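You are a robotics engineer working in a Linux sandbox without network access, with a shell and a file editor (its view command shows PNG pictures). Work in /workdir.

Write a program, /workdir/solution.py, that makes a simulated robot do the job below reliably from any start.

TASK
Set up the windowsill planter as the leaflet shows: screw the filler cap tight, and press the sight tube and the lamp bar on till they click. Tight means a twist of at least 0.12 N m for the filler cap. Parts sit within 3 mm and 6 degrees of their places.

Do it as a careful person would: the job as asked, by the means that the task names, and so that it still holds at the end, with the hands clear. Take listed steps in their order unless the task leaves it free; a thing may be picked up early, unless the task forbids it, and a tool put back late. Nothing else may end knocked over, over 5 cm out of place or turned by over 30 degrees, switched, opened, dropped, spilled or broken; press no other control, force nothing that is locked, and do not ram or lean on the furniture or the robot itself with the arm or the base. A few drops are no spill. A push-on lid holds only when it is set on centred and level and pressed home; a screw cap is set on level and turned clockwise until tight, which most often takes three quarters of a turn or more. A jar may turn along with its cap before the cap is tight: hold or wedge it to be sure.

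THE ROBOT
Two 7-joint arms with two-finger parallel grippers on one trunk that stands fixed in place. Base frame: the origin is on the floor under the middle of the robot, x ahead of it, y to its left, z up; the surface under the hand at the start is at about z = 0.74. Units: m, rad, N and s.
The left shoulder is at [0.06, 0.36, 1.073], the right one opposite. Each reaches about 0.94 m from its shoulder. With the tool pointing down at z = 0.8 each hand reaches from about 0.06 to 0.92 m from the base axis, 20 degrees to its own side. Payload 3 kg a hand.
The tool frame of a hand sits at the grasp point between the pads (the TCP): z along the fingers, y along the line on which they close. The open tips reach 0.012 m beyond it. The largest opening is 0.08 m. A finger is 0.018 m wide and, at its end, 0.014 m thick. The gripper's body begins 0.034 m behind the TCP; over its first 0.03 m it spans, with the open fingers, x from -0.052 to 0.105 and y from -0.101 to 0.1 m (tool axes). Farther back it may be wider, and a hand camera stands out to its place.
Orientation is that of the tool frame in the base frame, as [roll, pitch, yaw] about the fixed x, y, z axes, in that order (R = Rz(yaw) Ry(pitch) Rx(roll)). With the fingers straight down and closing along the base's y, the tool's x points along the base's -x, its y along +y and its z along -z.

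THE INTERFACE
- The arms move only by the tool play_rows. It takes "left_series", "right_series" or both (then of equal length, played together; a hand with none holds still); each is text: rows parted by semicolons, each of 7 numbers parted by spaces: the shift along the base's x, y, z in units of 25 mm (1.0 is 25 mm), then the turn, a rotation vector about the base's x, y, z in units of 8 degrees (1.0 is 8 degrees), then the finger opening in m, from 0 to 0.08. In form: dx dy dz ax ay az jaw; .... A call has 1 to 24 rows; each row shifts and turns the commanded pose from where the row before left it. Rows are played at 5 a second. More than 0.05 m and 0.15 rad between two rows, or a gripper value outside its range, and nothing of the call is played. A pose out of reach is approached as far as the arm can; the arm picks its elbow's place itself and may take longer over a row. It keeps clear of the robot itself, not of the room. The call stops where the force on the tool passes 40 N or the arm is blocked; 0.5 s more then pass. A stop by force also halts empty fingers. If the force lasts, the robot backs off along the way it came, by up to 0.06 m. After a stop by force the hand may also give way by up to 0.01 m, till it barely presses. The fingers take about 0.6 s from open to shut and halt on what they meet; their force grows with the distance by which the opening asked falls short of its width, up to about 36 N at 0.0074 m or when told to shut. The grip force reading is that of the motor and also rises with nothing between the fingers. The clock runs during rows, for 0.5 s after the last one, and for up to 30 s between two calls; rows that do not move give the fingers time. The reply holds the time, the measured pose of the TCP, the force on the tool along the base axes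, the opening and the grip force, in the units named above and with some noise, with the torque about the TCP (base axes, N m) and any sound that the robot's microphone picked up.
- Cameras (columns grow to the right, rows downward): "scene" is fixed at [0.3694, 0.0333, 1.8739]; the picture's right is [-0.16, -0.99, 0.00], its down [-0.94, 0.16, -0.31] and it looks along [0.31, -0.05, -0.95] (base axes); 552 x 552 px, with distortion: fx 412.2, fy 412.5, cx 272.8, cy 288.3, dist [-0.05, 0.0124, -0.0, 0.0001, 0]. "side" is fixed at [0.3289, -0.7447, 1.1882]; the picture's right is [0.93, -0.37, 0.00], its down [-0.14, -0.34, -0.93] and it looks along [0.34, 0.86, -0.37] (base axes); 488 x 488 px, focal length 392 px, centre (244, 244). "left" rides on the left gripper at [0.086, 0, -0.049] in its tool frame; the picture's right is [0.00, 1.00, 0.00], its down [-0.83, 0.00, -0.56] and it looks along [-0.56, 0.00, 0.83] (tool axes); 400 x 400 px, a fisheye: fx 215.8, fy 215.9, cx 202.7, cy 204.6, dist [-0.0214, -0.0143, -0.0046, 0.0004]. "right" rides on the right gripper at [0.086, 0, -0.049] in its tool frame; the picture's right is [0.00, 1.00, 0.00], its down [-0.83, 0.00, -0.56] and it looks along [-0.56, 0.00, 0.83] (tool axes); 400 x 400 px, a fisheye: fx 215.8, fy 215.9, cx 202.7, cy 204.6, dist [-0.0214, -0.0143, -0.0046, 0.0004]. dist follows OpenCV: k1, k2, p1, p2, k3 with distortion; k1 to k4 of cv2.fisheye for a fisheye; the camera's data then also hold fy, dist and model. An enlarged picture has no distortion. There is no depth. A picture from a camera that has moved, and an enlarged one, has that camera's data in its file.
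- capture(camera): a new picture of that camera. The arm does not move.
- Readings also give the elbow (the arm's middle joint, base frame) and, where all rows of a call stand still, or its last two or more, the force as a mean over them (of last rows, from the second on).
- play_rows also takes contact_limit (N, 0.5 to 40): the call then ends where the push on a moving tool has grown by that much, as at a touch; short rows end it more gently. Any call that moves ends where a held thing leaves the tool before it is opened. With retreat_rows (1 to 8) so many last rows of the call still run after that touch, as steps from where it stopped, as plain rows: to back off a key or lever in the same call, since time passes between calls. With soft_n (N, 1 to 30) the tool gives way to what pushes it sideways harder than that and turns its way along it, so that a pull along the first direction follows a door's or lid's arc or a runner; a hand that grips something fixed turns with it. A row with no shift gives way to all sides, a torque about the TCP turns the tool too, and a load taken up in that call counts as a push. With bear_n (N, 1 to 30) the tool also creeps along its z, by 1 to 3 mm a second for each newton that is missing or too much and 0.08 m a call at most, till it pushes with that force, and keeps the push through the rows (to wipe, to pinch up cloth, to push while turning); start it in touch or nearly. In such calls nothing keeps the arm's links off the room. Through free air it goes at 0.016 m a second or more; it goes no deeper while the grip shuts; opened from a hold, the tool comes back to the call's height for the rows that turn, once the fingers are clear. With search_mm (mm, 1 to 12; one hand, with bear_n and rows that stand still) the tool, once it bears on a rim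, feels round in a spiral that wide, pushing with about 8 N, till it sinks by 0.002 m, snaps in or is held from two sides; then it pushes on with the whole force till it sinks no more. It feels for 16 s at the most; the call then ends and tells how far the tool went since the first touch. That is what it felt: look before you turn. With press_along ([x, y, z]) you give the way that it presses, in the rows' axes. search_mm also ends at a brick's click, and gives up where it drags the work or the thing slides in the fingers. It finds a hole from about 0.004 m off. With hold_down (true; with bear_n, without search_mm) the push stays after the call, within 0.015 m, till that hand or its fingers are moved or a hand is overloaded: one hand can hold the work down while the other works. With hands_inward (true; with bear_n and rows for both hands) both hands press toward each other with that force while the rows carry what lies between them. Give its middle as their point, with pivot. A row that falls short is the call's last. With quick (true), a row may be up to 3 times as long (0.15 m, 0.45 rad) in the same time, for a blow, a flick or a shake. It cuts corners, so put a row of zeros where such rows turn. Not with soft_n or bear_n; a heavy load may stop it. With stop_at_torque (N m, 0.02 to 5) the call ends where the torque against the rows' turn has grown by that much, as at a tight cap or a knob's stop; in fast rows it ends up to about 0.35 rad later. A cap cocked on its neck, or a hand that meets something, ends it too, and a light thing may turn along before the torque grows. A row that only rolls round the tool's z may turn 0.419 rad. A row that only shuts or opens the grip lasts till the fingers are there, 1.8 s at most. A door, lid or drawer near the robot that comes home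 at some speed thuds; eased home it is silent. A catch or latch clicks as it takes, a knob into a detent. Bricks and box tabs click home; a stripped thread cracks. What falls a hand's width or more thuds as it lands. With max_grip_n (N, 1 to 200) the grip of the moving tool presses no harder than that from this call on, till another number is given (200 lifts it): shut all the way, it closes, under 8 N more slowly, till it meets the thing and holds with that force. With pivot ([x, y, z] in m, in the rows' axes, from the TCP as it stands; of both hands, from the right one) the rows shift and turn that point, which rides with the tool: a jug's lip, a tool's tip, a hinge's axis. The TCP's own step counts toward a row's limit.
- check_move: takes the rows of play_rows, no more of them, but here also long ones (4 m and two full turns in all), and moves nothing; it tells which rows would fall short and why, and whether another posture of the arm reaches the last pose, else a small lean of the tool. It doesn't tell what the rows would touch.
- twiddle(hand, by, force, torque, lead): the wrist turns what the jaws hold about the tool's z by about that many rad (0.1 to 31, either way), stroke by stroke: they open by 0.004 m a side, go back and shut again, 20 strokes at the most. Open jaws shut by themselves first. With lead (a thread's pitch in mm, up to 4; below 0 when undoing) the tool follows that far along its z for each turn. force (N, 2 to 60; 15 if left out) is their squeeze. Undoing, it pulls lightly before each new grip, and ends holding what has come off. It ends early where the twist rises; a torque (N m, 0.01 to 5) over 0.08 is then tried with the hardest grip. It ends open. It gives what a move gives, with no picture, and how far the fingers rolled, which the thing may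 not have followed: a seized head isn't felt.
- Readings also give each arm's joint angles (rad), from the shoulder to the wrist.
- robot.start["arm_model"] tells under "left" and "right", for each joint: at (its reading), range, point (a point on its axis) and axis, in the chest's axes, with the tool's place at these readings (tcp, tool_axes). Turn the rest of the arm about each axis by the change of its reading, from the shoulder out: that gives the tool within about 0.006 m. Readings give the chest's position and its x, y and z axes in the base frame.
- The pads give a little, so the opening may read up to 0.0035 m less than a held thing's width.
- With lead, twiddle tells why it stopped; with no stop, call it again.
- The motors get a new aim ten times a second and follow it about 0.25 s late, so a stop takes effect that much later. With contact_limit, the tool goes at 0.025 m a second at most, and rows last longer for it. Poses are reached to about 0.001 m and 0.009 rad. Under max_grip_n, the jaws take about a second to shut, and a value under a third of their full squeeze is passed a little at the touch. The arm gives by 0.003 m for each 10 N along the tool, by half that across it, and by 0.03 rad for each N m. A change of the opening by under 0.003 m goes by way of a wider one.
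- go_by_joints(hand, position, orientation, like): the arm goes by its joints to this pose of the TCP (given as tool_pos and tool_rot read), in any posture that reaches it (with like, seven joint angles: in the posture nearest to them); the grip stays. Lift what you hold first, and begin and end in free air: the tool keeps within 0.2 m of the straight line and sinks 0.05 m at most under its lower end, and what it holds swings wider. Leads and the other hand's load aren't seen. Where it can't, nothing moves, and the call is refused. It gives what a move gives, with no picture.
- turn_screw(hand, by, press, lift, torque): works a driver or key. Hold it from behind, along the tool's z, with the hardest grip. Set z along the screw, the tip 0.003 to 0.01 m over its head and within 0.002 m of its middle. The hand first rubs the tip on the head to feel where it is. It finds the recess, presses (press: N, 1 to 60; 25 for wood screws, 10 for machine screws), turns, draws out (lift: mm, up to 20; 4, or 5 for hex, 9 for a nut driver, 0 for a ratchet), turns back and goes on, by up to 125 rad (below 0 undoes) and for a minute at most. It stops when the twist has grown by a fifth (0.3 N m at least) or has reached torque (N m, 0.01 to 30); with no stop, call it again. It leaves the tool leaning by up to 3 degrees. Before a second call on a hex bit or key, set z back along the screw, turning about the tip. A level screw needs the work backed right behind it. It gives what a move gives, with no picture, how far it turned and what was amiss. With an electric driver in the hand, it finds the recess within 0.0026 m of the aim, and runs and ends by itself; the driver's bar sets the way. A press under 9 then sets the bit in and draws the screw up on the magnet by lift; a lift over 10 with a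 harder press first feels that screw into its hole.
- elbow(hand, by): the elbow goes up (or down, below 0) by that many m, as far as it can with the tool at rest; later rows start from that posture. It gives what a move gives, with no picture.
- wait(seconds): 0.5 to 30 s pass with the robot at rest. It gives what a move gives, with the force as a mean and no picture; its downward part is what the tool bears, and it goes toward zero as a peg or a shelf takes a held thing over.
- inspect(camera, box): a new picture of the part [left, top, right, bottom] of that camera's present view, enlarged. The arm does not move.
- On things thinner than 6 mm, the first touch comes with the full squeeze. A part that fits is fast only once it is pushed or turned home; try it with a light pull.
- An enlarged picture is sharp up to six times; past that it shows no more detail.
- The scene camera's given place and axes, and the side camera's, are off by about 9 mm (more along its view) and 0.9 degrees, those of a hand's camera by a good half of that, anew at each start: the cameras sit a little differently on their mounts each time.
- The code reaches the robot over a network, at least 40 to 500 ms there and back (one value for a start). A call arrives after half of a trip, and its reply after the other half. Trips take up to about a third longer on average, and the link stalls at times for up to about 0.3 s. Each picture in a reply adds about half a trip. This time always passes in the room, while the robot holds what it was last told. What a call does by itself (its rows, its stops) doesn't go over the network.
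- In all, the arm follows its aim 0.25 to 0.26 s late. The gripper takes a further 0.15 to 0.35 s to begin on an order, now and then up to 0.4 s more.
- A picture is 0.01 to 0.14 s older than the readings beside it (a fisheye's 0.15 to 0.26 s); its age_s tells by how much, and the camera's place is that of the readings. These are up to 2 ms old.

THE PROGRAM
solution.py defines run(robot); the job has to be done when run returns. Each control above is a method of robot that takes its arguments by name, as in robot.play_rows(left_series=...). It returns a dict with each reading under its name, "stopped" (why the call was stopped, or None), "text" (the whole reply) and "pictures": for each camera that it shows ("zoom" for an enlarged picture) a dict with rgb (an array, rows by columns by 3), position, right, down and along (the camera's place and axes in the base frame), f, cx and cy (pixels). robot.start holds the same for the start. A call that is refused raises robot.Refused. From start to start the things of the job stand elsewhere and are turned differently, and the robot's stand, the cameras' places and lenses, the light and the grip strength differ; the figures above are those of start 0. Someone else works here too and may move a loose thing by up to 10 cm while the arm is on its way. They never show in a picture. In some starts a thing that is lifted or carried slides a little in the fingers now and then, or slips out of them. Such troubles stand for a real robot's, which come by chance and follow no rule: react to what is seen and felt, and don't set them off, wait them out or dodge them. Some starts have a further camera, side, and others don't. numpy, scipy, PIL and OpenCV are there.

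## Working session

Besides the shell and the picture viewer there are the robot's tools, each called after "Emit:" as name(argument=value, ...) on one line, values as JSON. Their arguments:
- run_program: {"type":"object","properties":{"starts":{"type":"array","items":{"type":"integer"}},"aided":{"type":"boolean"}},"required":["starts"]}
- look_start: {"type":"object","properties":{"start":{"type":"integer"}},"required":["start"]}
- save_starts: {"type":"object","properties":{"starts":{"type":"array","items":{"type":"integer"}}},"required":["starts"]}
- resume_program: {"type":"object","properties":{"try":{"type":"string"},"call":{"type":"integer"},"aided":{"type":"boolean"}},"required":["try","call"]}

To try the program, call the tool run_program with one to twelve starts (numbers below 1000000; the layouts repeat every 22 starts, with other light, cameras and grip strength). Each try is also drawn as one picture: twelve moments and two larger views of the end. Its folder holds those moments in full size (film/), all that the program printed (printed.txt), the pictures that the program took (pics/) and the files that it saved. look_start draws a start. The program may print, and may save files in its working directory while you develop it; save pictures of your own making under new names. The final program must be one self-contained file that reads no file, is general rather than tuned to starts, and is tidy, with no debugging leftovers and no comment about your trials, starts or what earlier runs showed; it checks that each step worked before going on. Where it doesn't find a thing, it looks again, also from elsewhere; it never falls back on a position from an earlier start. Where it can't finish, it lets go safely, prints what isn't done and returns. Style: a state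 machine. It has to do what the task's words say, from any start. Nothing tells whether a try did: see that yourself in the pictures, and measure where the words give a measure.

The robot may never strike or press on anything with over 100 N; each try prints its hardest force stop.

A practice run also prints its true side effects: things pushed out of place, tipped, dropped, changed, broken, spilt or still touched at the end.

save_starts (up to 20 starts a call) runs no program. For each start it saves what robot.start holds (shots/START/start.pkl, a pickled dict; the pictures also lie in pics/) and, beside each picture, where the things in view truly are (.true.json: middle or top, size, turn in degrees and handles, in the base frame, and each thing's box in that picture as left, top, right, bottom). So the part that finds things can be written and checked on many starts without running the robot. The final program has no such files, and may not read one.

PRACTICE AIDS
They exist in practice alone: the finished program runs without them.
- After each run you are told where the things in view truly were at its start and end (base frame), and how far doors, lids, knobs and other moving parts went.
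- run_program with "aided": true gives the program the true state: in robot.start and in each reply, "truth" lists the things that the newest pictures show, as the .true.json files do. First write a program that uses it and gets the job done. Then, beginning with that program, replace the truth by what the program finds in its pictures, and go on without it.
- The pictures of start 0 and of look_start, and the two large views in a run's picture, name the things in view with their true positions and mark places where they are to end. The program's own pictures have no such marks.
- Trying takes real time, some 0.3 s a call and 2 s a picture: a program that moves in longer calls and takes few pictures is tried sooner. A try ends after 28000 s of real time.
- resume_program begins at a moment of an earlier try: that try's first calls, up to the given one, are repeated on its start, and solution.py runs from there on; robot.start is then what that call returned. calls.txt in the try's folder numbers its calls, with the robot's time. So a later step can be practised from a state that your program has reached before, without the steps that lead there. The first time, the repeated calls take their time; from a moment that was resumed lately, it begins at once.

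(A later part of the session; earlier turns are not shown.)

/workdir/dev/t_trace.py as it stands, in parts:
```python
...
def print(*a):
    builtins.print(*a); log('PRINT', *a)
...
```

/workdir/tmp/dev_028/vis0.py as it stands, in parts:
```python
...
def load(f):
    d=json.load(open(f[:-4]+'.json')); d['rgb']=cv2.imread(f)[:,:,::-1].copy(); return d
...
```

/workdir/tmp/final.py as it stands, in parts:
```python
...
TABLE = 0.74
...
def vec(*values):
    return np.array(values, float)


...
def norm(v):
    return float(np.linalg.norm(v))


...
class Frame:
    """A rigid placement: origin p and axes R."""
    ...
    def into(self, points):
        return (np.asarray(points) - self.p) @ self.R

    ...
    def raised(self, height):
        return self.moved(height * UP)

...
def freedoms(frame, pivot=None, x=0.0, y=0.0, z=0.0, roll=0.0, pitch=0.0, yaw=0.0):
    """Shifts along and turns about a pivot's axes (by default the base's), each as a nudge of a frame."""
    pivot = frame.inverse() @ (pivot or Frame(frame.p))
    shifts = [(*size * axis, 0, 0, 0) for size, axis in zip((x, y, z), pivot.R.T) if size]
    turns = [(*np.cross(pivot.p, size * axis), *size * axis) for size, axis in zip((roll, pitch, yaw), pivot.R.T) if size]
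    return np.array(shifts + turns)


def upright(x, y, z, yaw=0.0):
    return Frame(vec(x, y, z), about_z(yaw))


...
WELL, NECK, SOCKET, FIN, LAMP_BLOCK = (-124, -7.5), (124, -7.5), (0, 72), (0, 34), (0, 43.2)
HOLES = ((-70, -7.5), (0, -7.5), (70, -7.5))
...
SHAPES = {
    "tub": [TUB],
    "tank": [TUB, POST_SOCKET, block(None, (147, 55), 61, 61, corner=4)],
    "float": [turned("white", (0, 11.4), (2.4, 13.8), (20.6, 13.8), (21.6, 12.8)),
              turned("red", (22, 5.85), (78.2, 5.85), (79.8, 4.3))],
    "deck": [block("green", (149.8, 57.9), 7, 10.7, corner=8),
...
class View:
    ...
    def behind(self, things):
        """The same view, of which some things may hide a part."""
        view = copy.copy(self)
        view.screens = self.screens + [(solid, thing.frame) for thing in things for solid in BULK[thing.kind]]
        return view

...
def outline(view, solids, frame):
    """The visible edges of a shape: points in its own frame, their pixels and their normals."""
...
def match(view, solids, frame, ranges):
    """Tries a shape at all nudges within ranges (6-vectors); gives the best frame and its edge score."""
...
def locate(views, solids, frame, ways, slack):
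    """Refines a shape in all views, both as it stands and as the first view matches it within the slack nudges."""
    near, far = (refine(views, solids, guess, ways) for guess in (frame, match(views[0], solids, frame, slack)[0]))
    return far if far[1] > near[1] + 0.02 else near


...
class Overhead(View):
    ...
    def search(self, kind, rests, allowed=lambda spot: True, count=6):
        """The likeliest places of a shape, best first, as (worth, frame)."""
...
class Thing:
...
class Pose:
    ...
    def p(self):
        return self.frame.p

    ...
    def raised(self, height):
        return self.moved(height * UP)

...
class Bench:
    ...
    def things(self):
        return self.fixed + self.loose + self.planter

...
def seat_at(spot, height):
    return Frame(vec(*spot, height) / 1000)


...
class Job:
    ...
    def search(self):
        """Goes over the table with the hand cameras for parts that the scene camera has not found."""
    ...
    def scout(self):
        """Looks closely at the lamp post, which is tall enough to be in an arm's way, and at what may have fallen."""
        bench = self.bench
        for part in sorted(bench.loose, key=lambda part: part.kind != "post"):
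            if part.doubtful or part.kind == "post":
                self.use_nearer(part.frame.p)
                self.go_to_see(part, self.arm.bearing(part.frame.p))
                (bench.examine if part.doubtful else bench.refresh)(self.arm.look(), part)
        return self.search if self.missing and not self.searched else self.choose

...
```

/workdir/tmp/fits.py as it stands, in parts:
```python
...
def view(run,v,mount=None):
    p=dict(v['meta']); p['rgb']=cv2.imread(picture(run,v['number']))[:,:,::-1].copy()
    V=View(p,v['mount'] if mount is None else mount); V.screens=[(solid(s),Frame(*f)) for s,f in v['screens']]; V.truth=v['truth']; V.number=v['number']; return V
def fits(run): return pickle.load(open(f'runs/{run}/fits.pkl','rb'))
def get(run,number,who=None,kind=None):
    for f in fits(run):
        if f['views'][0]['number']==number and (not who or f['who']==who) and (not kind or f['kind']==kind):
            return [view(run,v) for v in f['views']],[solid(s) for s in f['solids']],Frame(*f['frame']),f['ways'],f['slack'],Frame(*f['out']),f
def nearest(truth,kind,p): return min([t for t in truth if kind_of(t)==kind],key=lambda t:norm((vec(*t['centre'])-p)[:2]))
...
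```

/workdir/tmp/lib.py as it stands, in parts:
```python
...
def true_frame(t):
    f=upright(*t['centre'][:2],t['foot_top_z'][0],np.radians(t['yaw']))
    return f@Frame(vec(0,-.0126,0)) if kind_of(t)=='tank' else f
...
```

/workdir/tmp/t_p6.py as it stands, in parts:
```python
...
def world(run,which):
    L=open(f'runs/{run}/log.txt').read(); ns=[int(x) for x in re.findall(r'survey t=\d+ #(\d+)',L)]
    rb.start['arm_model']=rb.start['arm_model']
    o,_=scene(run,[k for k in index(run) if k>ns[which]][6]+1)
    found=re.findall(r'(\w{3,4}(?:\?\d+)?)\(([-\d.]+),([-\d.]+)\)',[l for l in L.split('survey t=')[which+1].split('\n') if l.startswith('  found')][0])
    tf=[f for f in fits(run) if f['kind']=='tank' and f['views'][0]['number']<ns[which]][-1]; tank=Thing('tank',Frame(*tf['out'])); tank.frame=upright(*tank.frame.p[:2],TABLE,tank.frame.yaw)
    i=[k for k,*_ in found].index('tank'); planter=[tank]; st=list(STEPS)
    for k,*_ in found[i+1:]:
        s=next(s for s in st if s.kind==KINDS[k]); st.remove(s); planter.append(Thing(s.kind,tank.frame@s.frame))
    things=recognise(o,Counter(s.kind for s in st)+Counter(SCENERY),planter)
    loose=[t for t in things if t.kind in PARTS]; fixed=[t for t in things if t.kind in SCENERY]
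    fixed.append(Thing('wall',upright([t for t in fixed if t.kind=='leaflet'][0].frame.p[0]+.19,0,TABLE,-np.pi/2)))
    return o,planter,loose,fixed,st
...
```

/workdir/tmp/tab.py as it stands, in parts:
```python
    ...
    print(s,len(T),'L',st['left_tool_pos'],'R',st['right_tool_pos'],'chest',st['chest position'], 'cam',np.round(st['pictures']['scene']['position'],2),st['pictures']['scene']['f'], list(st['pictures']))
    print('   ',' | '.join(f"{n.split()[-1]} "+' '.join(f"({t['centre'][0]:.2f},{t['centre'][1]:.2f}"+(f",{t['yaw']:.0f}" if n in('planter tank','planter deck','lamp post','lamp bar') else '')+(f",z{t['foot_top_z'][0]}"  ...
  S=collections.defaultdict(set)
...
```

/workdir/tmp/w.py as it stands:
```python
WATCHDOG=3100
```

```bash
cd /workdir; grep -n "dome" runs/028_start107/log.txt | grep -v "fit refresh\|found" | cut -c1-200 | head -40; grep "  found" runs/028_start107/log.txt | grep -o "dome[^ ]*" | head -9 | tr '\n' ' '; python3 - <<'EOF'
import pickle,glob
for s in range(0,22,3):
    d=pickle.load(open(f'/workdir/shots/{s}/start.pkl','rb')); print(s,d['chest position'],d['arm_model']['right']['point'][0])
EOF
```

```text
193:choose t=706 #340 cpu 66 dome
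194:  plan dome left worth 3.20 at 0.488,0.122 h -0.52 lean -0.00 -> h -0.34 open 28 
195:   fit c_refresh    dome     #[342] sup 0.87 n[185] moved [ 0.9 -1.1 -2. ] err [ 1.8 -0.2 -2.7] tilt 0.0/0
196:  plan dome left worth 3.20 at 0.489,0.121 h -0.52 lean -0.00 -> h -0.34 open 28 
197:pick t=710 #342 cpu 67 dome
198:   fit c_pick       dome     #[344] sup 1.00 n[265] moved [-1.1  0.8  3.1] err [0.7 0.6 0.5] tilt 0.0/0
199:   fit pick         dome     #[344, 342] sup 0.88 n[265, 188] moved [-0.   0.  -0.1] err [0.7 0.6 0.4] tilt 0.0/0
201:align t=723 #349 cpu 68 dome
203:   fit see_held     dome     #[353] sup 1.00 n[159] moved [0.2 0.7 0.1] err [-0.2  0.5 -0.2] tilt 0.7/0
208:   fit see_seated   dome     #[359] sup 1.00 n[266] moved [-0.2  0.3  0.8] err [0.2 0.4 1. ] tilt 0.5/0
209:choose t=743 #359 cpu 70 dome
210:  plan dome left worth 3.19 at 0.639,-0.061 h -0.52 lean -0.00 -> h -0.16 open 28 
211:   fit c_refresh    dome     #[361] sup 0.88 n[185] moved [ 0.6  0.2 -0.2] err [ 0.1  0.3 -0.4] tilt 0.0/0
212:  plan dome left worth 3.19 at 0.639,-0.061 h -0.52 lean -0.00 -> h -0.16 open 28 
213:pick t=748 #361 cpu 72 dome
214:   fit c_pick       dome     #[363] sup 0.93 n[266] moved [0.4 0.1 0.4] err [ 0.4  0.4 -0. ] tilt 0.0/0
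215:   fit pick         dome     #[363, 361] sup 0.92 n[266, 185] moved [ 0.  -0.1 -0.5] err [ 0.5  0.3 -0.5] tilt 0.0/0
217:align t=761 #368 cpu 73 dome
219:   fit see_held     dome     #[372] sup 0.99 n[160] moved [0.1 0.6 0.8] err [ 0.1  0.1 -0.4] tilt 0.4/0
224:   fit see_seated   dome     #[377] sup 0.95 n[266] moved [-0.4 -0.6  0.9] err [0.2 0.5 1.2] tilt 0.4/0
225:choose t=781 #377 cpu 74 dome
231:pick t=796 #380 cpu 79 dome
235:set_aside t=810 #387 cpu 80 dome
242:choose t=826 #393 cpu 81 dome
243:  plan dome right worth 2.50 at 0.888,-0.112 h 0.35 lean -0.50 -> h 0.71 open 28 
244:   fit c_refresh    dome     #[395] sup 0.94 n[146] moved [1.3 0.4 1.1] err [ 2.3  1.3 -0.9] tilt 0.0/0
245:  plan dome right worth 2.48 at 0.889,-0.112 h 0.35 lean -0.50 -> h 0.71 open 28 
246:pick t=832 #395 cpu 82 dome
247:   fit c_pick       dome     #[397] sup 0.08 n[244] moved [ 1.9 -1.7  0.1] err [-72.8  21.7  -0.8] tilt 0.0/0
248:  EXC Trouble('the dome is not where it was') ['pick:1652', 'confirm:1388']
249:PRINT Setback: the dome is not where it was
250:recover t=836 #397 cpu 83 dome
251:survey t=838 #398 cpu 83 dome
253:calibrate t=844 #406 cpu 89 dome
255:scout t=844 #406 cpu 89 dome
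257:   examined dome #410 kept [ 963.2 -134.6  799.4] sup 0.77 err [-0.8  0.4  1.6] tilt 0.0/0
258:choose t=863 #410 cpu 92 dome
259:  EXC Trouble('no hand can get at the dome') ['choose:1626']
260:PRINT Setback: no hand can get at the dome
261:recover t=863 #410 cpu 97 dome
dome(0.49,0.13) dome(0.89,-0.10) dome(0.64,-0.05) dome?0(0.97,-0.14) dome(0.64,0.19) dome(0.64,0.26) dome(0.97,-0.14) dome(0.64,0.19) dome(0.64,0.26) 0 [-0.0001, 0.0, 1.073] [0.06, -0.36, 0.0]
3 [-0.0001, -0.0001, 1.073] [0.06, -0.36, 0.0]
6 [0.0, 0.0, 1.073] [0.06, -0.36, 0.0]
9 [-0.0001, 0.0, 1.0729] [0.06, -0.36, 0.0]
12 [-0.0, 0.0001, 1.0732] [0.06, -0.36, 0.0]
15 [0.0, 0.0, 1.0731] [0.06, -0.36, 0.0]
18 [-0.0, 0.0, 1.0728] [0.06, -0.36, 0.0]
21 [0.0001, -0.0001, 1.0731] [0.06, -0.36, 0.0]
```

```bash
cd /workdir; cat tmp/odd.py; ls runs/028_start106; head -c 1500 runs/028_start106/printed.txt; grep -A12 "^align.*seedling" runs/028_start106/log.txt | grep -v "plan\|refresh\|pick" | cut -c1-170 | head -40
```

```text
import sys, re, glob
# prints the unusual lines of run logs
for d in sys.argv[1:]:
    print('==', d); last=None; seen={}
    for l in open(d+'/log.txt'):
        l=l.rstrip(); show=False
        m=re.match(r'(\w+) t=(\d+) #(\d+)',l)
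        if m: last=m.group(0)
        if l.startswith('   fit'):
            sup=float(re.search(r'sup ([\d.]+)',l).group(1)); e=re.search(r'err \[([^\]]*)\]',l)
            e=[float(x) for x in e.group(1).split()] if e else [0,0,0]
            big=max(abs(e[0]),abs(e[1]))
            if 'refresh' in l: show = False
            else: show = sup<0.62 or big>2.6 or abs(e[2])>3.5
        elif 'EXC' in l or 'WATCHDOG' in l or 'REACH' in l or 'ASIDE' in l or 'DRAG' in l or 'END' in l or 'thud' in l or 'left the' in l or 'passed its' in l: show=True
        elif 'sink short' in l: show=float(l.split()[2])>3
        elif 'snug' in l: show='False' in l
        elif l.startswith('PRINT') and 'Setback' not in l: show=True
        if show:
            key=re.sub(r'[-\d.]+','',l)[:45].replace(' ',''); seen[key]=seen.get(key,0)+1
            if seen[key]<=2: print('[%s]'%last, re.sub(r'\s+',' ',l)[:175])
calls.log
calls.txt
film
film.png
fits.pkl
log.txt
pics
printed.txt
solution.py
Setback: the float has left the fingers
Setback: stopped in row 5 (left hand): the held thing left the tool; the commanded pose is now the measured one
The planter is set up.
align t=728 #360 cpu 95 seedling
   fit measure_tank tank     #[362] sup 0.94 n[70] moved [ 0.5  0.9 -1.5] err [ 1.5 -0.2 -1. ] tilt 0.0/0 yaw -0.2
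   fit see_held     seedling #[364] sup 0.94 n[201] moved [-0.1  0.5  0.5] err [ 0.6 -0.5  0.2] tilt 0.2/0
   held moved [ 0.3  0.4 -0.5] turn 0.2 w 29.1 err [ 0.6 -0.5  0.2] tilt 0.2/0
   fit measure_tank tank     #[362, 364] sup 0.86 n[70, 14] moved [ 0.  -0.1 -1.5] err [ 1.5 -0.3 -1. ] tilt 0.0/0 yaw -0.2
     #366 the force on the tool changed by as much as was asked; the commanded p   F [-0.3 -0.3  0.9] z0.8291
  sink short -0.1 try 0 off [-0.4  1. ] F [-0.3 -0.3  0.9]
   fit see_seated   seedling #[369] sup 0.89 n[266] moved [-0.5  0.8  0.5] err [-0.5 -0.4  0.5] tilt 0.5/0
choose t=747 #369 cpu 97 seedling
--
align t=773 #382 cpu 99 seedling
   fit measure_tank tank     #[385] sup 1.00 n[41] moved [ 0.2 -0.3 -1. ] err [ 1.6 -0.6 -0.5] tilt 0.0/0 yaw -0.2
   fit see_held     seedling #[387] sup 0.97 n[202] moved [ 0.1 -0.4  0.1] err [-0.1 -0.5  0.5] tilt 0.2/0
   held moved [ 0.3 -0.2 -0.1] turn 0.1 w 29.6 err [-0.1 -0.5  0.5] tilt 0.2/0
   fit measure_tank tank     #[385, 387] sup 1.00 n[41, 14] moved [-0.1 -0.1 -0.8] err [ 1.6 -0.7 -0.3] tilt 0.0/0 yaw -0.2
     #389 the force on the tool changed by as much as was asked; the commanded p   F [-0.2 -0.2  1.7] z0.8291
  sink short 0.6 try 0 off [ 1.3 -2.1] F [-0.2 -0.2  1.7]
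   fit see_seated   seedling #[392] sup 0.89 n[265] moved [ 1.3 -1.9  0.4] err [0.1 0.1 0.4] tilt 0.7/0
choose t=794 #392 cpu 101 seedling
--
align t=825 #404 cpu 102 seedling
   fit measure_tank tank     #[406] sup 0.85 n[61] moved [-0.2 -0.2 -1.3] err [ 1.4 -1.  -0.8] tilt 0.0/0 yaw -0.4
   fit see_held     seedling #[408] sup 0.98 n[199] moved [-0.6 -0.8  0.1] err [-0.1 -0.6 -0.8] tilt 1.0/1
   held moved [-0.2 -0.9 -0.1] turn 0.7 w 29.6 err [-0.1 -0.6 -0.8] tilt 1.0/1
   fit measure_tank tank     #[406, 408] sup 0.78 n[61, 20] moved [ 0.   0.1 -1.3] err [ 1.4 -0.9 -0.8] tilt 0.0/0 yaw -0.3
     #411 the force on the tool changed by as much as was asked; the commanded p   F [-0.2 -0.1  0.8] z0.8280
  sink short -0.4 try 0 off [-0.6 -0.5] F [-0.2 -0.1  0.8]
   fit see_seated   seedling #[414] sup 0.94 n[266] moved [-1.  -0.1  0.6] err [-0.3  0.2  0.6] tilt 0.3/0
choose t=844 #414 cpu 104 dome
```

```bash
cd /workdir; cat > tmp/endpos.py <<'EOF'
from fits import *
import re
def final(run):
    F=fits(run); things={}
    for f in F:
        for v in f['views']:
            for t in v['truth']:
                key=t.get('id') or t['name']
                things.setdefault(t['name'],[]).append((v['number'],t))
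    return things
def report(run):
    if 'The planter is set up' not in open(f'runs/{run}/log.txt').read(): return
    th=final(run); last=lambda name:max(th[name],key=lambda e:e[0])[1]
    tank=true_frame(last('planter tank')); deck=tank.into(last('planter deck')['centre'])[:2]*1000
    out='%-13s deck %s'%(run,deck.round(1)); R={}
    for name,spots in (('level float',[WELL]),('net pot',HOLES),('seedling',HOLES),('seedling dome',HOLES),('lamp post',[SOCKET]),('lamp bar',[(0,28.8)])):
        out+=' | '+name.split()[-1][:4]
        for s in spots:
            c=[(n,1000*tank.into(t['centre'])[:2]-s,t) for n,t in th[name]]; c=[e for e in c if norm(e[1])<12]
            if not c: out+=' ?'; continue
            n,e,t=max(c,key=lambda e:e[0]); R[name,s]=e; out+=' %.1f'%norm(e)+('(t%d)'%t['tilt'] if t['tilt']>1 else '')
            if name=='seedling': out+='/%.1f'%norm(e-R['net pot',s])
    print(out)
for d in sorted(sum((glob.glob(a) for a in sys.argv[1:]),[])):
    if os.path.exists(d+'/fits.pkl'): report(os.path.basename(d))
EOF
cd tmp; timeout 500 python3 endpos.py 'runs/02[4-8]_*'; python3 - <<'EOF'
import json
print(json.load(open('/workdir/shots/0/pics/000_scene.true.json')) if False else open('/workdir/shots/0/pics/000_scene.true.json').read()[:900])
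EOF
```

```text
024_start55   deck [0.4 0.6] | floa 1.3 | pot 1.5 2.2 0.9 | seed 0.7/1.0 1.7/2.2 1.8/1.4 | dome 0.7 2.2 1.6 | post 2.5 | bar 4.4
024_start59   deck [-0.5  0.4] | floa 0.5 | pot 1.8 0.6 1.1 | seed 1.4/1.0 1.1/1.0 1.1/2.2 | dome 1.4 1.1 0.5 | post 2.0 | bar 4.1
025_start66   deck [0.6 1.6] | floa 1.1 | pot 1.7 1.4 1.1 | seed 2.4/1.4 1.5/2.0 2.9/2.2 | dome 2.6 1.1 2.0 | post 1.6 | bar 3.2
025_start67   deck [-0.6  0.6] | floa 1.3 | pot 0.7 1.1 1.6 | seed 1.7/1.0 0.3/1.0 1.6/0.0 | dome 0.9 1.1 1.6 | post 2.6 | bar 4.2
025_start78   deck [-0.  -0.4] | floa 1.9 | pot 0.1 1.0 1.3 | seed 1.5/1.4 0.1/1.0 1.0/1.0 | dome 1.3 0.1 1.3 | post 2.4 | bar 4.3
025_start79   deck [-1.   0.6] | floa 0.9 | pot 0.9 1.1 1.0 | seed 1.3/1.0 1.0/1.4 1.0/0.0 | dome 2.1 2.3 1.0 | post 2.4 | bar 4.2
025_start80   deck [-0.8  0.6] | floa 1.1 | pot 1.3 0.7 1.4 | seed 0.4/1.4 0.7/0.0 2.4/1.0 | dome 1.2 0.4 0.7 | post 2.6 | bar 4.2
025_start82   deck [0.8 0.6] | floa 1.4 | pot 1.5 1.3 0.7 | seed 2.1/1.0 2.2/1.0 1.3/2.0 | dome 1.5 0.7 1.3 | post 1.4 | bar 4.3
025_start83   deck [0.4 0.6] | floa 1.3 | pot 0.8 0.9 1.1 | seed 1.1/1.0 1.0/1.4 0.4/1.4 | dome 1.9 1.1 2.0 | post 1.3 | bar 3.2
028_start106  deck [1.  0.6] | floa 1.1 | pot 2.3 0.1 0.9 | seed 4.3/2.2 0.1/0.0 1.3/1.0 | dome 1.5 0.9 1.3 | post 1.2 | bar 2.2(t5)
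028_start68   deck [0.  0.6] | floa 1.5 | pot 0.1 1.1 1.5 | seed 1.5/1.4 1.5/1.0 1.0/1.0 | dome 1.1 1.5 0.1 | post 0.6 | bar 2.1
028_start69   deck [0.8 0.6] | floa 1.8 | pot 1.7 2.0 1.1 | seed 2.7/1.4 2.0/0.0 0.9/1.0 | dome 1.8 1.7 2.0 | post 0.4 | bar 1.8(t2)
028_start72   deck [ 1.  -0.4] | floa 1.3 | pot 2.0 1.5 1.0 | seed 2.3/1.0 2.2/2.2 2.0/1.0 | dome 1.0 1.1 1.3 | post 1.4 | bar 3.0
028_start74   deck [1.  0.6] | floa 0.1 | pot 1.5 2.0 2.0 | seed 2.9/1.4 1.5/1.4 2.0/0.0 | dome 2.9 2.0 2.3 | post 0.4 | bar 2.0
028_start86   deck [-1.   0.6] | floa 1.0 | pot 1.1 1.0 2.3 | seed 0.1/1.0 3.2/2.2 3.7/1.4 | dome 1.5 2.0 3.2 | post 0.4 | bar 3.8
028_start88   deck [1.6 0.7] | floa 1.8 | pot 2.0 0.1 2.2 | seed 1.7/1.4 1.1/1.0 3.2/1.4 | dome 3.1 1.1 2.5 | post 0.9 | bar 1.6
028_start89   deck [-0.8 -0.4] | floa 0.7 | pot 1.1 0.7 0.7 | seed 0.9/1.0 0.7/0.0 0.9/1.0 | dome 1.1 1.3 0.9 | post 1.7 | bar 1.4
028_start91   deck [-0.2  0.6] | floa 0.8 | pot 0.5 0.4 1.6 | seed 1.5/1.4 1.9/2.2 1.1/2.0 | dome 1.4 0.4 3.0 | post 1.0 | bar 1.2
028_start93   deck [ 0.5 -0.2] | floa 0.3 | pot 0.2 0.3 1.2 | seed 0.8/1.0 1.2/1.0 2.5/1.4 | dome 0.2 1.2 1.2 | post 0.8 | bar 1.3
{"time_s": 0.0, "things": [{"name": "planter tank", "centre": [0.725, 0.138, 0.77], "size": [0.3, 0.141, 0.061], "yaw": -94.0, "tilt": 0, "foot_top_z": [0.74, 0.801], "box": [159, 284, 271, 342]}, {"name": "level float", "centre": [0.505, 0.265, 0.78], "size": [0.028, 0.028, 0.08], "yaw": -18.0, "tilt": 0, "foot_top_z": [0.74, 0.82], "box": [172, 392, 185, 403]}, {"name": "planter deck", "centre": [0.724, 0.552, 0.756], "size": [0.3, 0.116, 0.024], "yaw": 0.0, "tilt": 0, "foot_top_z": [0.744, 0.768], "box": [51, 283, 91, 320]}, {"name": "net pot", "centre": [0.499, 0.052, 0.761], "size": [0.047, 0.047, 0.042], "yaw": 93.0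, "tilt": 0, "foot_top_z": [0.74, 0.782], "box": [249, 377, 267, 396]}, {"name": "seedling", "centre": [0.588, 0.044, 0.774], "size": [0.031, 0.031, 0.068], "yaw": -146.0, "tilt": 0, "foot_top_z": [0.74, 0.808], "box": [250, 347, 262, 360]}, {"name": "seedling dome", "ce
```

```bash
cd /workdir; python3 - <<'EOF'
import glob,re,numpy as np,collections
D=collections.defaultdict(list)
for d in glob.glob('runs/02[5-8]_*'):
    k=None
    for l in open(d+'/log.txt'):
        m=re.match(r'align t=\d+ #\d+ cpu \d+ (\w+)',l)
        if m: k=m.group(1)
        m=re.search(r'sink short (\S+) try 0 off \[([^\]]*)\]',l)
        if m and k: D[k].append([float(x) for x in m.group(2).split()]); k=None
for k,v in D.items():
    v=np.array(v); n=np.linalg.norm(v,axis=1); print(k,len(v),'mean',v.mean(0).round(2),'sd',v.std(0).round(2),'pct',np.percentile(n,[50,80,95,100]).round(1))
EOF
sed -n '/^385 /,/^392 /p' runs/028_start106/calls.log | cut -c1-210
```

```text
deck 29 mean [0.3  0.12] sd [0.78 0.84] pct [0.8 1.4 2.1 2.2]
tube 23 mean [0.03 0.14] sd [0.63 0.52] pct [0.6 1.1 1.4 1.7]
pot 64 mean [0.1  0.13] sd [0.6  0.75] pct [0.9 1.2 1.6 2.5]
seedling 64 mean [0.16 0.  ] sd [0.64 0.73] pct [0.8 1.3 1.8 2.5]
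float 28 mean [0.19 0.03] sd [0.65 0.89] pct [1.  1.3 1.7 2.1]
cap 21 mean [0.06 0.03] sd [0.61 0.87] pct [0.9 1.4 1.8 2.1]
dome 62 mean [-0.    0.04] sd [0.72 0.81] pct [1.  1.5 1.7 2.5]
post 20 mean [-0.06 -0.24] sd [0.79 0.65] pct [0.8 1.5 1.8 1.8]
bar 19 mean [ 0.14 -0.11] sd [0.7 0.6] pct [0.8 1.2 1.6 1.6]
385 779.7 real 1.6 align<state<run<run capture
386 783.0 real 2.6 go<move<travel<align r rows 8 [641.2 155.5 881. ] h 1.22 F [ 0.1 -0.7  0.1] M [0.01, 0.01, -0.01] w 29.6  
387 783.0 real 1.4 align<state<run<run inspect
388 785.7 real 2.9 go<move<settle<_settled r rows 3 [641.  155.  871.9] h 1.22 F [ 0.3  0.2 -0.5] M [0.01, -0.01, 0.02] w 29.6  
   settled in 1 goal [640.9 155.3 871.5] err [ 0.1 -0.5  0.4] rot [-3.2  1.1  0.2]
389 790.6 real 7.0 go<sink<_sunk<lower r rows 20 [642.3 153.4 829.1] h 1.22 F [-0.2 -0.2  1.7] M [-0.05, -0.02, -0.01] w 29.6 stopped in row 20 (right hand): the force on the tool changed by as much as was aske
390 791.9 real 2.7 set_jaw<let_go<release<state r rows 1 [642.3 153.4 829.1] h 1.22 F [-0.3 -0.4 -0.4] M [0.03, -0.03, 0.04] w 44.3  
391 794.0 real 1.6 go<move<let_go<release r rows 7 [643.6 153.4 876.1] h 1.22 F [ 0.5 -0.3  0.3] M [0.02, -0.01, -0.02] w 44.3  
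392 794.0 real 1.4 see_seated<check<state<run inspect
```

```bash
cd /workdir; cat > tmp/t_s1.py <<'EOF'
from fits import *
rows=[]
for d in sorted(glob.glob('runs/02[58]_*')):
    run=os.path.basename(d)
    if not os.path.exists(d+'/fits.pkl'): continue
    F=fits(run)
    for a,b in zip(F,F[1:]):
        if a['who']=='see_held' and a['kind'] in('seedling','dome') and b['who']=='measure_tank' and len(b['views'])==2:
            try: wide,close=[view(run,v) for v in b['views']]
            except Exception as e: continue
            tank=Frame(*b['out']); tank=upright(*tank.p[:2],TABLE,tank.yaw); held=Frame(*a['out'])
            hole=min(HOLES,key=lambda h:norm((tank.out(vec(*h,0)/1000)-held.p)[:2])); pot=tank@seat_at(hole,33)
            T=[t for t in close.truth+wide.truth if t['name']=='net pot' and norm((vec(*t['centre'])-pot.p)[:2])<.01]; TT=[t for t in wide.truth if t['name']=='planter tank']
            if not T or not TT: continue
            true=vec(*T[0]['centre'])[:2]; ideal=true_frame(TT[0]).out(vec(*hole,0)/1000)[:2]
            v=view(run,a['views'][0]).behind([Thing(a['kind'],held)]+[Thing('seedling',pot.raised(.003))]*(a['kind']=='dome'))
            solids=SHAPES['pot'][1:]
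            f,s=locate([v],solids,pot,freedoms(pot,None,.002,.002,.0005),freedoms(pot,x=.003,y=.003))
            he=1000*(held.p[:2]-nearest(a['views'][0]['truth'],a['kind'],held.p)['centre'][:2])
            rows.append((a['kind'],run,s,len(outline(v,solids,f)[0]),1000*(pot.p[:2]-true),1000*(pot.p[:2]-ideal),1000*(f.p[:2]-true),1000*(f.p[:2]-ideal),he))
pickle.dump(rows,open('tmp/s1.pkl','wb'))
for kind in('seedling','dome'):
    R=[r for r in rows if r[0]==kind]; print(kind,len(R),'support',np.percentile([r[2] for r in R],[0,10,50]),'n',np.percentile([r[3] for r in R],[0,10,50]))
    A=np.array([r[4:] for r in R])
    for name,E in (('tank-pot',A[:,0]),('tank-ideal',A[:,1]),('fit-pot',A[:,2]),('fit-ideal',A[:,3]),('mean-pot',(A[:,0]+A[:,2])/2),('mean-ideal',(A[:,1]+A[:,3])/2)):
        print('  ',name,np.percentile(np.linalg.norm(E,axis=1),[50,80,95,100]),'less held',np.percentile(np.linalg.norm(E-A[:,4],axis=1),[50,80,95,100]))
EOF
cd tmp; export OMP_NUM_THREADS=1; timeout 560 python3 t_s1.py
```

```text
seedling 60 support [0.68 0.79 0.96] n [135.  142.9 152. ]
   tank-pot [1.02 1.29 2.11 3.89] less held [ 1.1   1.75  4.1  15.07]
   tank-ideal [1.27 1.84 2.25 3.02] less held [ 1.3   1.83  3.12 14.54]
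   fit-pot [0.5  0.79 1.19 4.45] less held [ 0.54  0.87  5.12 14.75]
   fit-ideal [1.39 1.79 2.28 2.82] less held [ 1.48  2.    3.02 14.25]
   mean-pot [0.62 0.88 1.47 4.09] less held [ 0.72  1.17  4.59 14.91]
   mean-ideal [1.29 1.71 2.11 2.35] less held [ 1.27  1.87  2.74 14.39]
dome 65 support [0.   0.86 0.97] n [  0.  100.2 112. ]
   tank-pot [1.   1.63 4.66 5.15] less held [ 1.21  1.9   5.67 13.64]
   tank-ideal [1.2  1.71 2.61 3.13] less held [ 1.26  1.99  3.85 15.13]
   fit-pot [0.67 0.88 1.25 5.65] less held [ 0.85  1.21  5.03 14.17]
   fit-ideal [1.34 1.89 2.19 4.  ] less held [ 1.21  1.97  4.28 15.65]
   mean-pot [0.72 1.04 2.36 4.68] less held [ 0.98  1.43  4.87 13.89]
   mean-ideal [1.07 1.46 1.9  2.5 ] less held [ 0.89  1.66  3.04 15.38]
```

```bash
cd /workdir; python3 - <<'EOF'
import pickle,numpy as np
np.set_printoptions(precision=1,suppress=True)
for r in pickle.load(open('tmp/s1.pkl','rb')):
    if max(np.linalg.norm(x) for x in r[4:])>2.6: print(r[0],r[1],'%.2f'%r[2],r[3],*r[4:])
EOF
```

```text
seedling 025_start72 0.88 145 [-0.9 -0.5] [ 1.  -0.1] [-0.6 -0.2] [1.2 0.2] [ 1.5 14.4]
dome 025_start79 0.98 114 [ 0.2 -3.9] [ 0.3 -1.9] [-0.1 -0.4] [-0.   1.6] [ 0.5 -0.4]
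dome 025_start79 1.00 109 [-0.8 -4.6] [ 0.3 -2.6] [-1.   0.2] [0.1 2.2] [0.2 0.2]
dome 025_start79 0.99 107 [-1.  -4.3] [ 0.1 -2.3] [-0.8  0.1] [0.3 2.1] [-0.   0.2]
dome 025_start79 0.99 105 [-0.7 -5.1] [ 0.4 -3.1] [-0.8 -0.1] [0.3 1.9] [0.  0.7]
dome 025_start79 0.87 124 [-1.1 -4.5] [-0.  -2.5] [-5.1 -2.5] [-4.  -0.5] [0.6 0.2]
dome 025_start79 0.98 107 [-0.9 -4.6] [ 0.2 -2.6] [-0.7  0.2] [0.4 2.2] [0.3 0.5]
dome 025_start79 0.99 102 [-0.8 -4.6] [ 0.3 -2.6] [-0.4 -0.1] [0.7 1.9] [ 0.3 -0.2]
dome 028_start106 1.00 17 [-0.1 -1.9] [ 1.  -0.9] [-0.5 -0.7] [0.6 0.3] [ -9.8 -11.4]
seedling 028_start72 0.91 151 [ 0.  -0.5] [ 0.1 -1.5] [-0.4 -0.2] [-0.3 -1.2] [2.6 8.6]
seedling 028_start86 0.96 169 [0.5 1.6] [1.6 2.6] [-0.1  0.4] [1.  1.4] [-5.6  2. ]
seedling 028_start86 0.84 155 [-0.   0.3] [2.1 1.3] [-0.6 -0.9] [1.5 0.1] [3.6 2.1]
dome 028_start86 0.00 0 [-0.7  0. ] [1.4 1. ] [-0.7  0. ] [1.4 1. ] [-4.4 -4.4]
dome 028_start86 1.00 48 [0.  0.4] [1.1 2.4] [ 0.1 -1. ] [1.2 1. ] [ 2.  -9.7]
seedling 028_start91 0.97 152 [-0.6 -1. ] [0.5 1.4] [-0.3  0.2] [0.8 2.6] [0.5 0.6]
seedling 028_start91 0.68 150 [ 1.  -3.7] [ 0.9 -1.4] [ 2.7 -3.6] [ 2.6 -1.2] [ 0.6 -0.3]
```

```bash
cd /workdir; python3 - <<'EOF'
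import glob,re,numpy as np,collections
E=collections.defaultdict(list)
for d in glob.glob('runs/028_*'):
    L=open(d+'/calls.log').read().split('\n')
    for a,b in zip(L,L[1:]):
        m=re.search(r'settled in (\d) goal .* err \[([^\]]*)\]',a)
        if m and 'sink' in b: E[int(m.group(1))].append([float(x) for x in m.group(2).split()])
for k,v in sorted(E.items()):
    v=np.array(v); print(k,len(v),np.percentile(np.linalg.norm(v[:,:2],axis=1),[50,80,95,100]).round(1),v[:,2].std().round(2))
EOF
grep -h -B3 -A3 "settled in 3" runs/028_start9[13]/calls.log | cut -c1-150 | head -42
```

```text
1 42 [0.4 0.6 0.7 0.8] 0.6
2 90 [0.4 0.6 0.7 0.8] 0.41
3 40 [0.7 0.8 1.  1.4] 0.49
58 149.8 real 2.2 go<move<settle<_settled r rows 3 [634.9 170.7 873. ] h 1.60 F [ 0.1 -0.8  0.4] M [0.01, -0.01, 0.0] w 11.2  
59 151.0 real 1.2 go<move<settle<_settled r rows 2 [636.  171.7 870.9] h 1.59 F [0.7 0.  0.1] M [0.01, 0.01, -0.02] w 11.2  
60 152.2 real 1.2 go<move<settle<_settled r rows 2 [637.1 170.5 870.8] h 1.59 F [ 0.3  0.2 -0.7] M [0.02, 0.02, 0.03] w 11.2  
   settled in 3 goal [636.4 170.8 871.2] err [ 0.5 -0.4 -0.4] rot [-0.5  3.8 -1.8]
61 157.9 real 6.5 go<sink<_sunk<lower r rows 24 [637.6 170.4 816.6] h 1.59 F [-0.3  0.7  0.2] M [0.0, 0.03, 0.04] w 11.2  
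62 159.6 real 2.0 go<sink<_sunk<lower r rows 3 [636.8 171.3 810.9] h 1.59 F [-1.3  0.4  0.9] M [0.0, 0.01, 0.03] w 11.2 stopped in row 3 (right hand):
63 160.8 real 1.0 set_jaw<let_go<release<state r rows 1 [636.9 171.2 810.9] h 1.59 F [ 0.3  0.4 -0.6] M [0.03, 0.02, 0.02] w 26.3  
--
262 566.2 real 2.5 go<move<settle<_settled l rows 3 [640.7  46.4 854.6] h -0.33 F [0.4 0.2 0. ] M [0.01, 0.02, -0.01] w 45.4  
263 567.4 real 1.6 go<move<settle<_settled l rows 2 [639.4  45.2 854.6] h -0.33 F [ 0.8 -0.8 -0.1] M [0.0, 0.01, 0.02] w 45.4  
264 568.6 real 1.5 go<move<settle<_settled l rows 2 [640.3  45.7 855.7] h -0.32 F [-0.3 -0.1  0.3] M [0.03, -0.01, -0.03] w 45.4  
   settled in 3 goal [640.   45.8 854.8] err [0.4 0.1 0.9] rot [ 4.9 -1.8  6.9]
265 573.0 real 4.6 go<sink<_sunk<lower l rows 17 [640.8  46.2 819.3] h -0.33 F [ 0.7 -0.4 -0.3] M [0.02, -0.01, 0.0] w 45.4 stopped in row 17 (left ha
266 574.4 real 1.6 set_jaw<let_go<release<state l rows 1 [640.8  46.2 819.3] h -0.33 F [-0.7  0.   0.7] M [0.03, -0.01, -0.02] w 60.9  
267 576.6 real 2.0 go<move<let_go<release l rows 7 [640.3  46.5 867.5] h -0.33 F [ 0.8 -0.3  0.3] M [0.01, 0.04, -0.01] w 60.9  
--
323 689.1 real 2.4 go<move<settle<_settled l rows 3 [643.3  46.3 871.8] h -0.33 F [ 0.2  0.3 -1. ] M [-0.02, -0.02, -0.02] w 29.5  
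324 690.4 real 1.4 go<move<settle<_settled l rows 2 [642.2  44.4 871.6] h -0.33 F [-0.3 -0.7 -0.3] M [0.05, 0.02, 0.0] w 29.5  
325 691.6 real 1.3 go<move<settle<_settled l rows 2 [640.1  44.6 872.4] h -0.34 F [-0.7  0.   0.6] M [0.02, 0.0, -0.02] w 29.5  
   settled in 3 goal [641.3  44.7 872. ] err [-0.9 -0.2  0.4] rot [-0.4 -6.5 -6.6]
326 696.5 real 6.6 go<sink<_sunk<lower l rows 20 [639.7  43.3 830. ] h -0.34 F [-0.5  0.4  0.1] M [0.0, -0.01, 0.0] w 29.5 stopped in row 20 (left han
327 697.7 real 2.5 set_jaw<let_go<release<state l rows 1 [639.8  43.3 830. ] h -0.34 F [ 0.2 -1.5 -0.5] M [-0.01, -0.02, 0.0] w 44.3  
328 700.0 real 1.8 go<move<let_go<release l rows 7 [639.5  42.8 877.4] h -0.34 F [-0.5  0.   0.1] M [0.02, 0.0, -0.01] w 44.3  
--
167 356.1 real 0.8 go<move<settle<_settled l rows 2 [557.1 121.2 825.1] h 0.10 F [-0.9  1.  -0.8] M [0.01, 0.0, 0.03] w 46.3  
168 357.1 real 0.7 go<move<settle<_settled l rows 2 [558.8 120.3 823.7] h 0.10 F [0.7 0.5 0.7] M [-0.02, -0.01, 0.04] w 46.3  
169 358.2 real 0.9 go<move<settle<_settled l rows 2 [558.4 121.5 823.8] h 0.10 F [-0.1 -0.7 -0.2] M [0.02, -0.01, -0.02] w 46.3  
   settled in 3 goal [558.3 121.1 823.3] err [0.1 0.4 0.5] rot [-1.6 -0.2  2.9]
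170 360.0 real 2.5 set_jaw<turn_cap<<genexpr><tighten l rows 1 [558.3 121.7 822.9] h 0.10 F [ 0.3  0.4 -0.1] M [-0.01, 0.0, -0.04] w 34.3  
171 361.1 real 1.8 go<move<bear<turn_cap l rows 2 [558.5 121.6 822.9] h 0.10 F [-2.1  1.   7.6] M [0.01, 0.08, 0.02] w 34.3  
172 366.6 real 10.6 go<turn_cap<<genexpr><tighten l rows 24 [559.  120.8 821.7] h -2.50 F [ 0.2 -2.1  4.6] M [-0.01, 0.08, 0.02] w 34.2  
--
335 651.7 real 2.6 go<move<settle<_settled r rows 3 [432.2 -28.2 871.8] h 0.69 F [-0.6 -0.3 -0.9] M [0.03, 0.02, 0.0] w 29.3  
336 652.8 real 1.2 go<move<settle<_settled r rows 2 [434.1 -27.1 873. ] h 0.68 F [-0.1  0.1 -0.1] M [-0.03, -0.02, 0.01] w 29.3  
337 653.9 real 1.1 go<move<settle<_settled r rows 2 [433.2 -26.9 873. ] h 0.69 F [-0.1  0.   0.2] M [-0.01, 0.02, 0.0] w 29.3  
   settled in 3 goal [433.3 -27.2 872.5] err [-0.3  0.2  0.5] rot [-1.   4.7  4.2]
338 658.7 real 6.4 go<sink<_sunk<lower r rows 20 [434.  -27.  830.5] h 0.69 F [ 0.5  0.2 -0.2] M [0.01, -0.02, 0.0] w 29.3 stopped in row 20 (right ha
339 660.0 real 2.8 set_jaw<let_go<release<state r rows 1 [434.  -27.  830.5] h 0.69 F [-0.5 -0.1 -0.1] M [0.02, 0.0, 0.04] w 44.3  
340 662.0 real 1.7 go<move<let_go<release r rows 7 [433.6 -27.2 879. ] h 0.69 F [0.1 0.5 0.3] M [0.02, -0.01, -0.03] w 44.3  
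--
367 716.7 real 1.0 go<move<settle<_settled l rows 2 [769.9 109.6 854.1] h -0.35 F [0.5 0.3 0.6] M [0.02, 0.02, 0.01] w 28.9  
368 717.8 real 0.9 go<move<settle<_settled l rows 2 [769.5 108.1 851.7] h -0.35 F [ 1.  -0.5 -0.6] M [0.01, 0.0, -0.01] w 28.9  
```

```bash
cd /workdir; cat dev/t_drop2.py build2.sh; cat tmp/ed.py; awk 'length>120 {print FILENAME": "FNR": "length}' dev/[a-f]_*.py
```

```text
# practice only: lets each part fall once, to exercise the recovery
def run(robot):
    robot = _Robot(robot); job = _T['job'] = Job(robot); bench = job.bench
    seed = int(1e4 * abs(robot.start['right_tool_pos'][0] + robot.start['left_tool_pos'][1])); rng = np.random.default_rng(seed)
    first = [STEPS[i] for i in (0, 1, 3, 4, 7, 10, 13, 14)]
    job.steps = first + [s for s in STEPS if s not in first]
    dropped = set() if seed % 2 else {'deck'}
    def drop():
        arm = job.arm; kind = job.held.kind; dropped.add(kind)
        way = job.way_to(arm, job.peek(job.hovering_over(bench.tank.frame @ job.seat)))
        poses = [arm.aim]
        for g in (way[0], way[0], way[1], way[1], way[2]): poses += poses[-1].steps_to(g, 0.14 / 5, 0.7 / 5)
        keep = [i for i, p in enumerate(poses[:20]) if not bench.tank.near((p.frame @ job.held.frame).p, 0.07)] or [0]
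        k = int(rng.choice(keep[len(keep) // 3:]))
        w = arm.width + 0.005; path = (poses + poses[-1:] * 4)[:k + 5]
        rows = [row_between(a, b, 0 if i < k else w) for i, (a, b) in enumerate(zip(path, path[1:]))]
        for i in range(0, len(rows), 24): arm.reply = robot.play_rows(**{arm.name + '_series': ';'.join(rows[i:i + 24])})
        arm.aim, arm.jaw = path[-1], w; arm.go(arm.aim.raised(0.03), rest=3); arm.set_jaw(0)
        T = robot.capture(camera='scene')['truth']
        log('DROPPED', kind, 'row', k, 'of', len(poses), [(np.round(t['centre'], 3).tolist(), t['tilt']) for t in T if t['name'].split()[-1] == kind])
        job.feel_held()
    state = job.survey
    try:
        for _ in range(300):
            try:
                if state == job.align and job.held.kind not in dropped: drop()
                state = state()
            except job.troubles as e: job.note(e); state = job.recover
            if job.setbacks > 3:
                log('GIVEN UP', job.steps[0].kind); lost = job.steps.pop(0); job.setbacks = 0
                if lost.kind == 'deck': break
                if lost.kind == 'post': break
                if lost.kind == 'pot': job.steps = [s for s in job.steps if s is not first[4]]
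            if state == job.choose and job.steps[0] not in first: break
            if state is None: break
        job.finish()
    finally:
        pickle.dump(_T['fits'], open('fits.pkl', 'wb')); robot.capture(camera='scene'); log('END', robot.t, robot.n)
#!/bin/bash
# build2.sh harness : trace build with another run()
cd /workdir; ./build.sh trace tmp/w.py >/dev/null; cat "$@" >> solution.py; python3 -m py_compile solution.py; wc -l solution.py
def sub(path, old, new):
    path='/workdir/dev/'+path
    s=open(path).read(); assert s.count(old)==1,(path,old[:60],s.count(old)); open(path,'w').write(s.replace(old,new))
def swap(path, start, end, new):
    """replace from start marker up to (not including) end marker"""
    path='/workdir/dev/'+path
    s=open(path).read(); assert s.count(start)==1,(path,start,s.count(start)); i=s.index(start); j=s.index(end,i+len(start)) if end else len(s)
    open(path,'w').write(s[:i]+new+s[j:])
dev/a_head.py: 101: 122
dev/c_find.py: 240: 122
dev/e_plan.py: 158: 122
dev/e_plan.py: 211: 122
dev/e_plan.py: 222: 121
dev/f_job.py: 69: 121
dev/f_job.py: 445: 121
```

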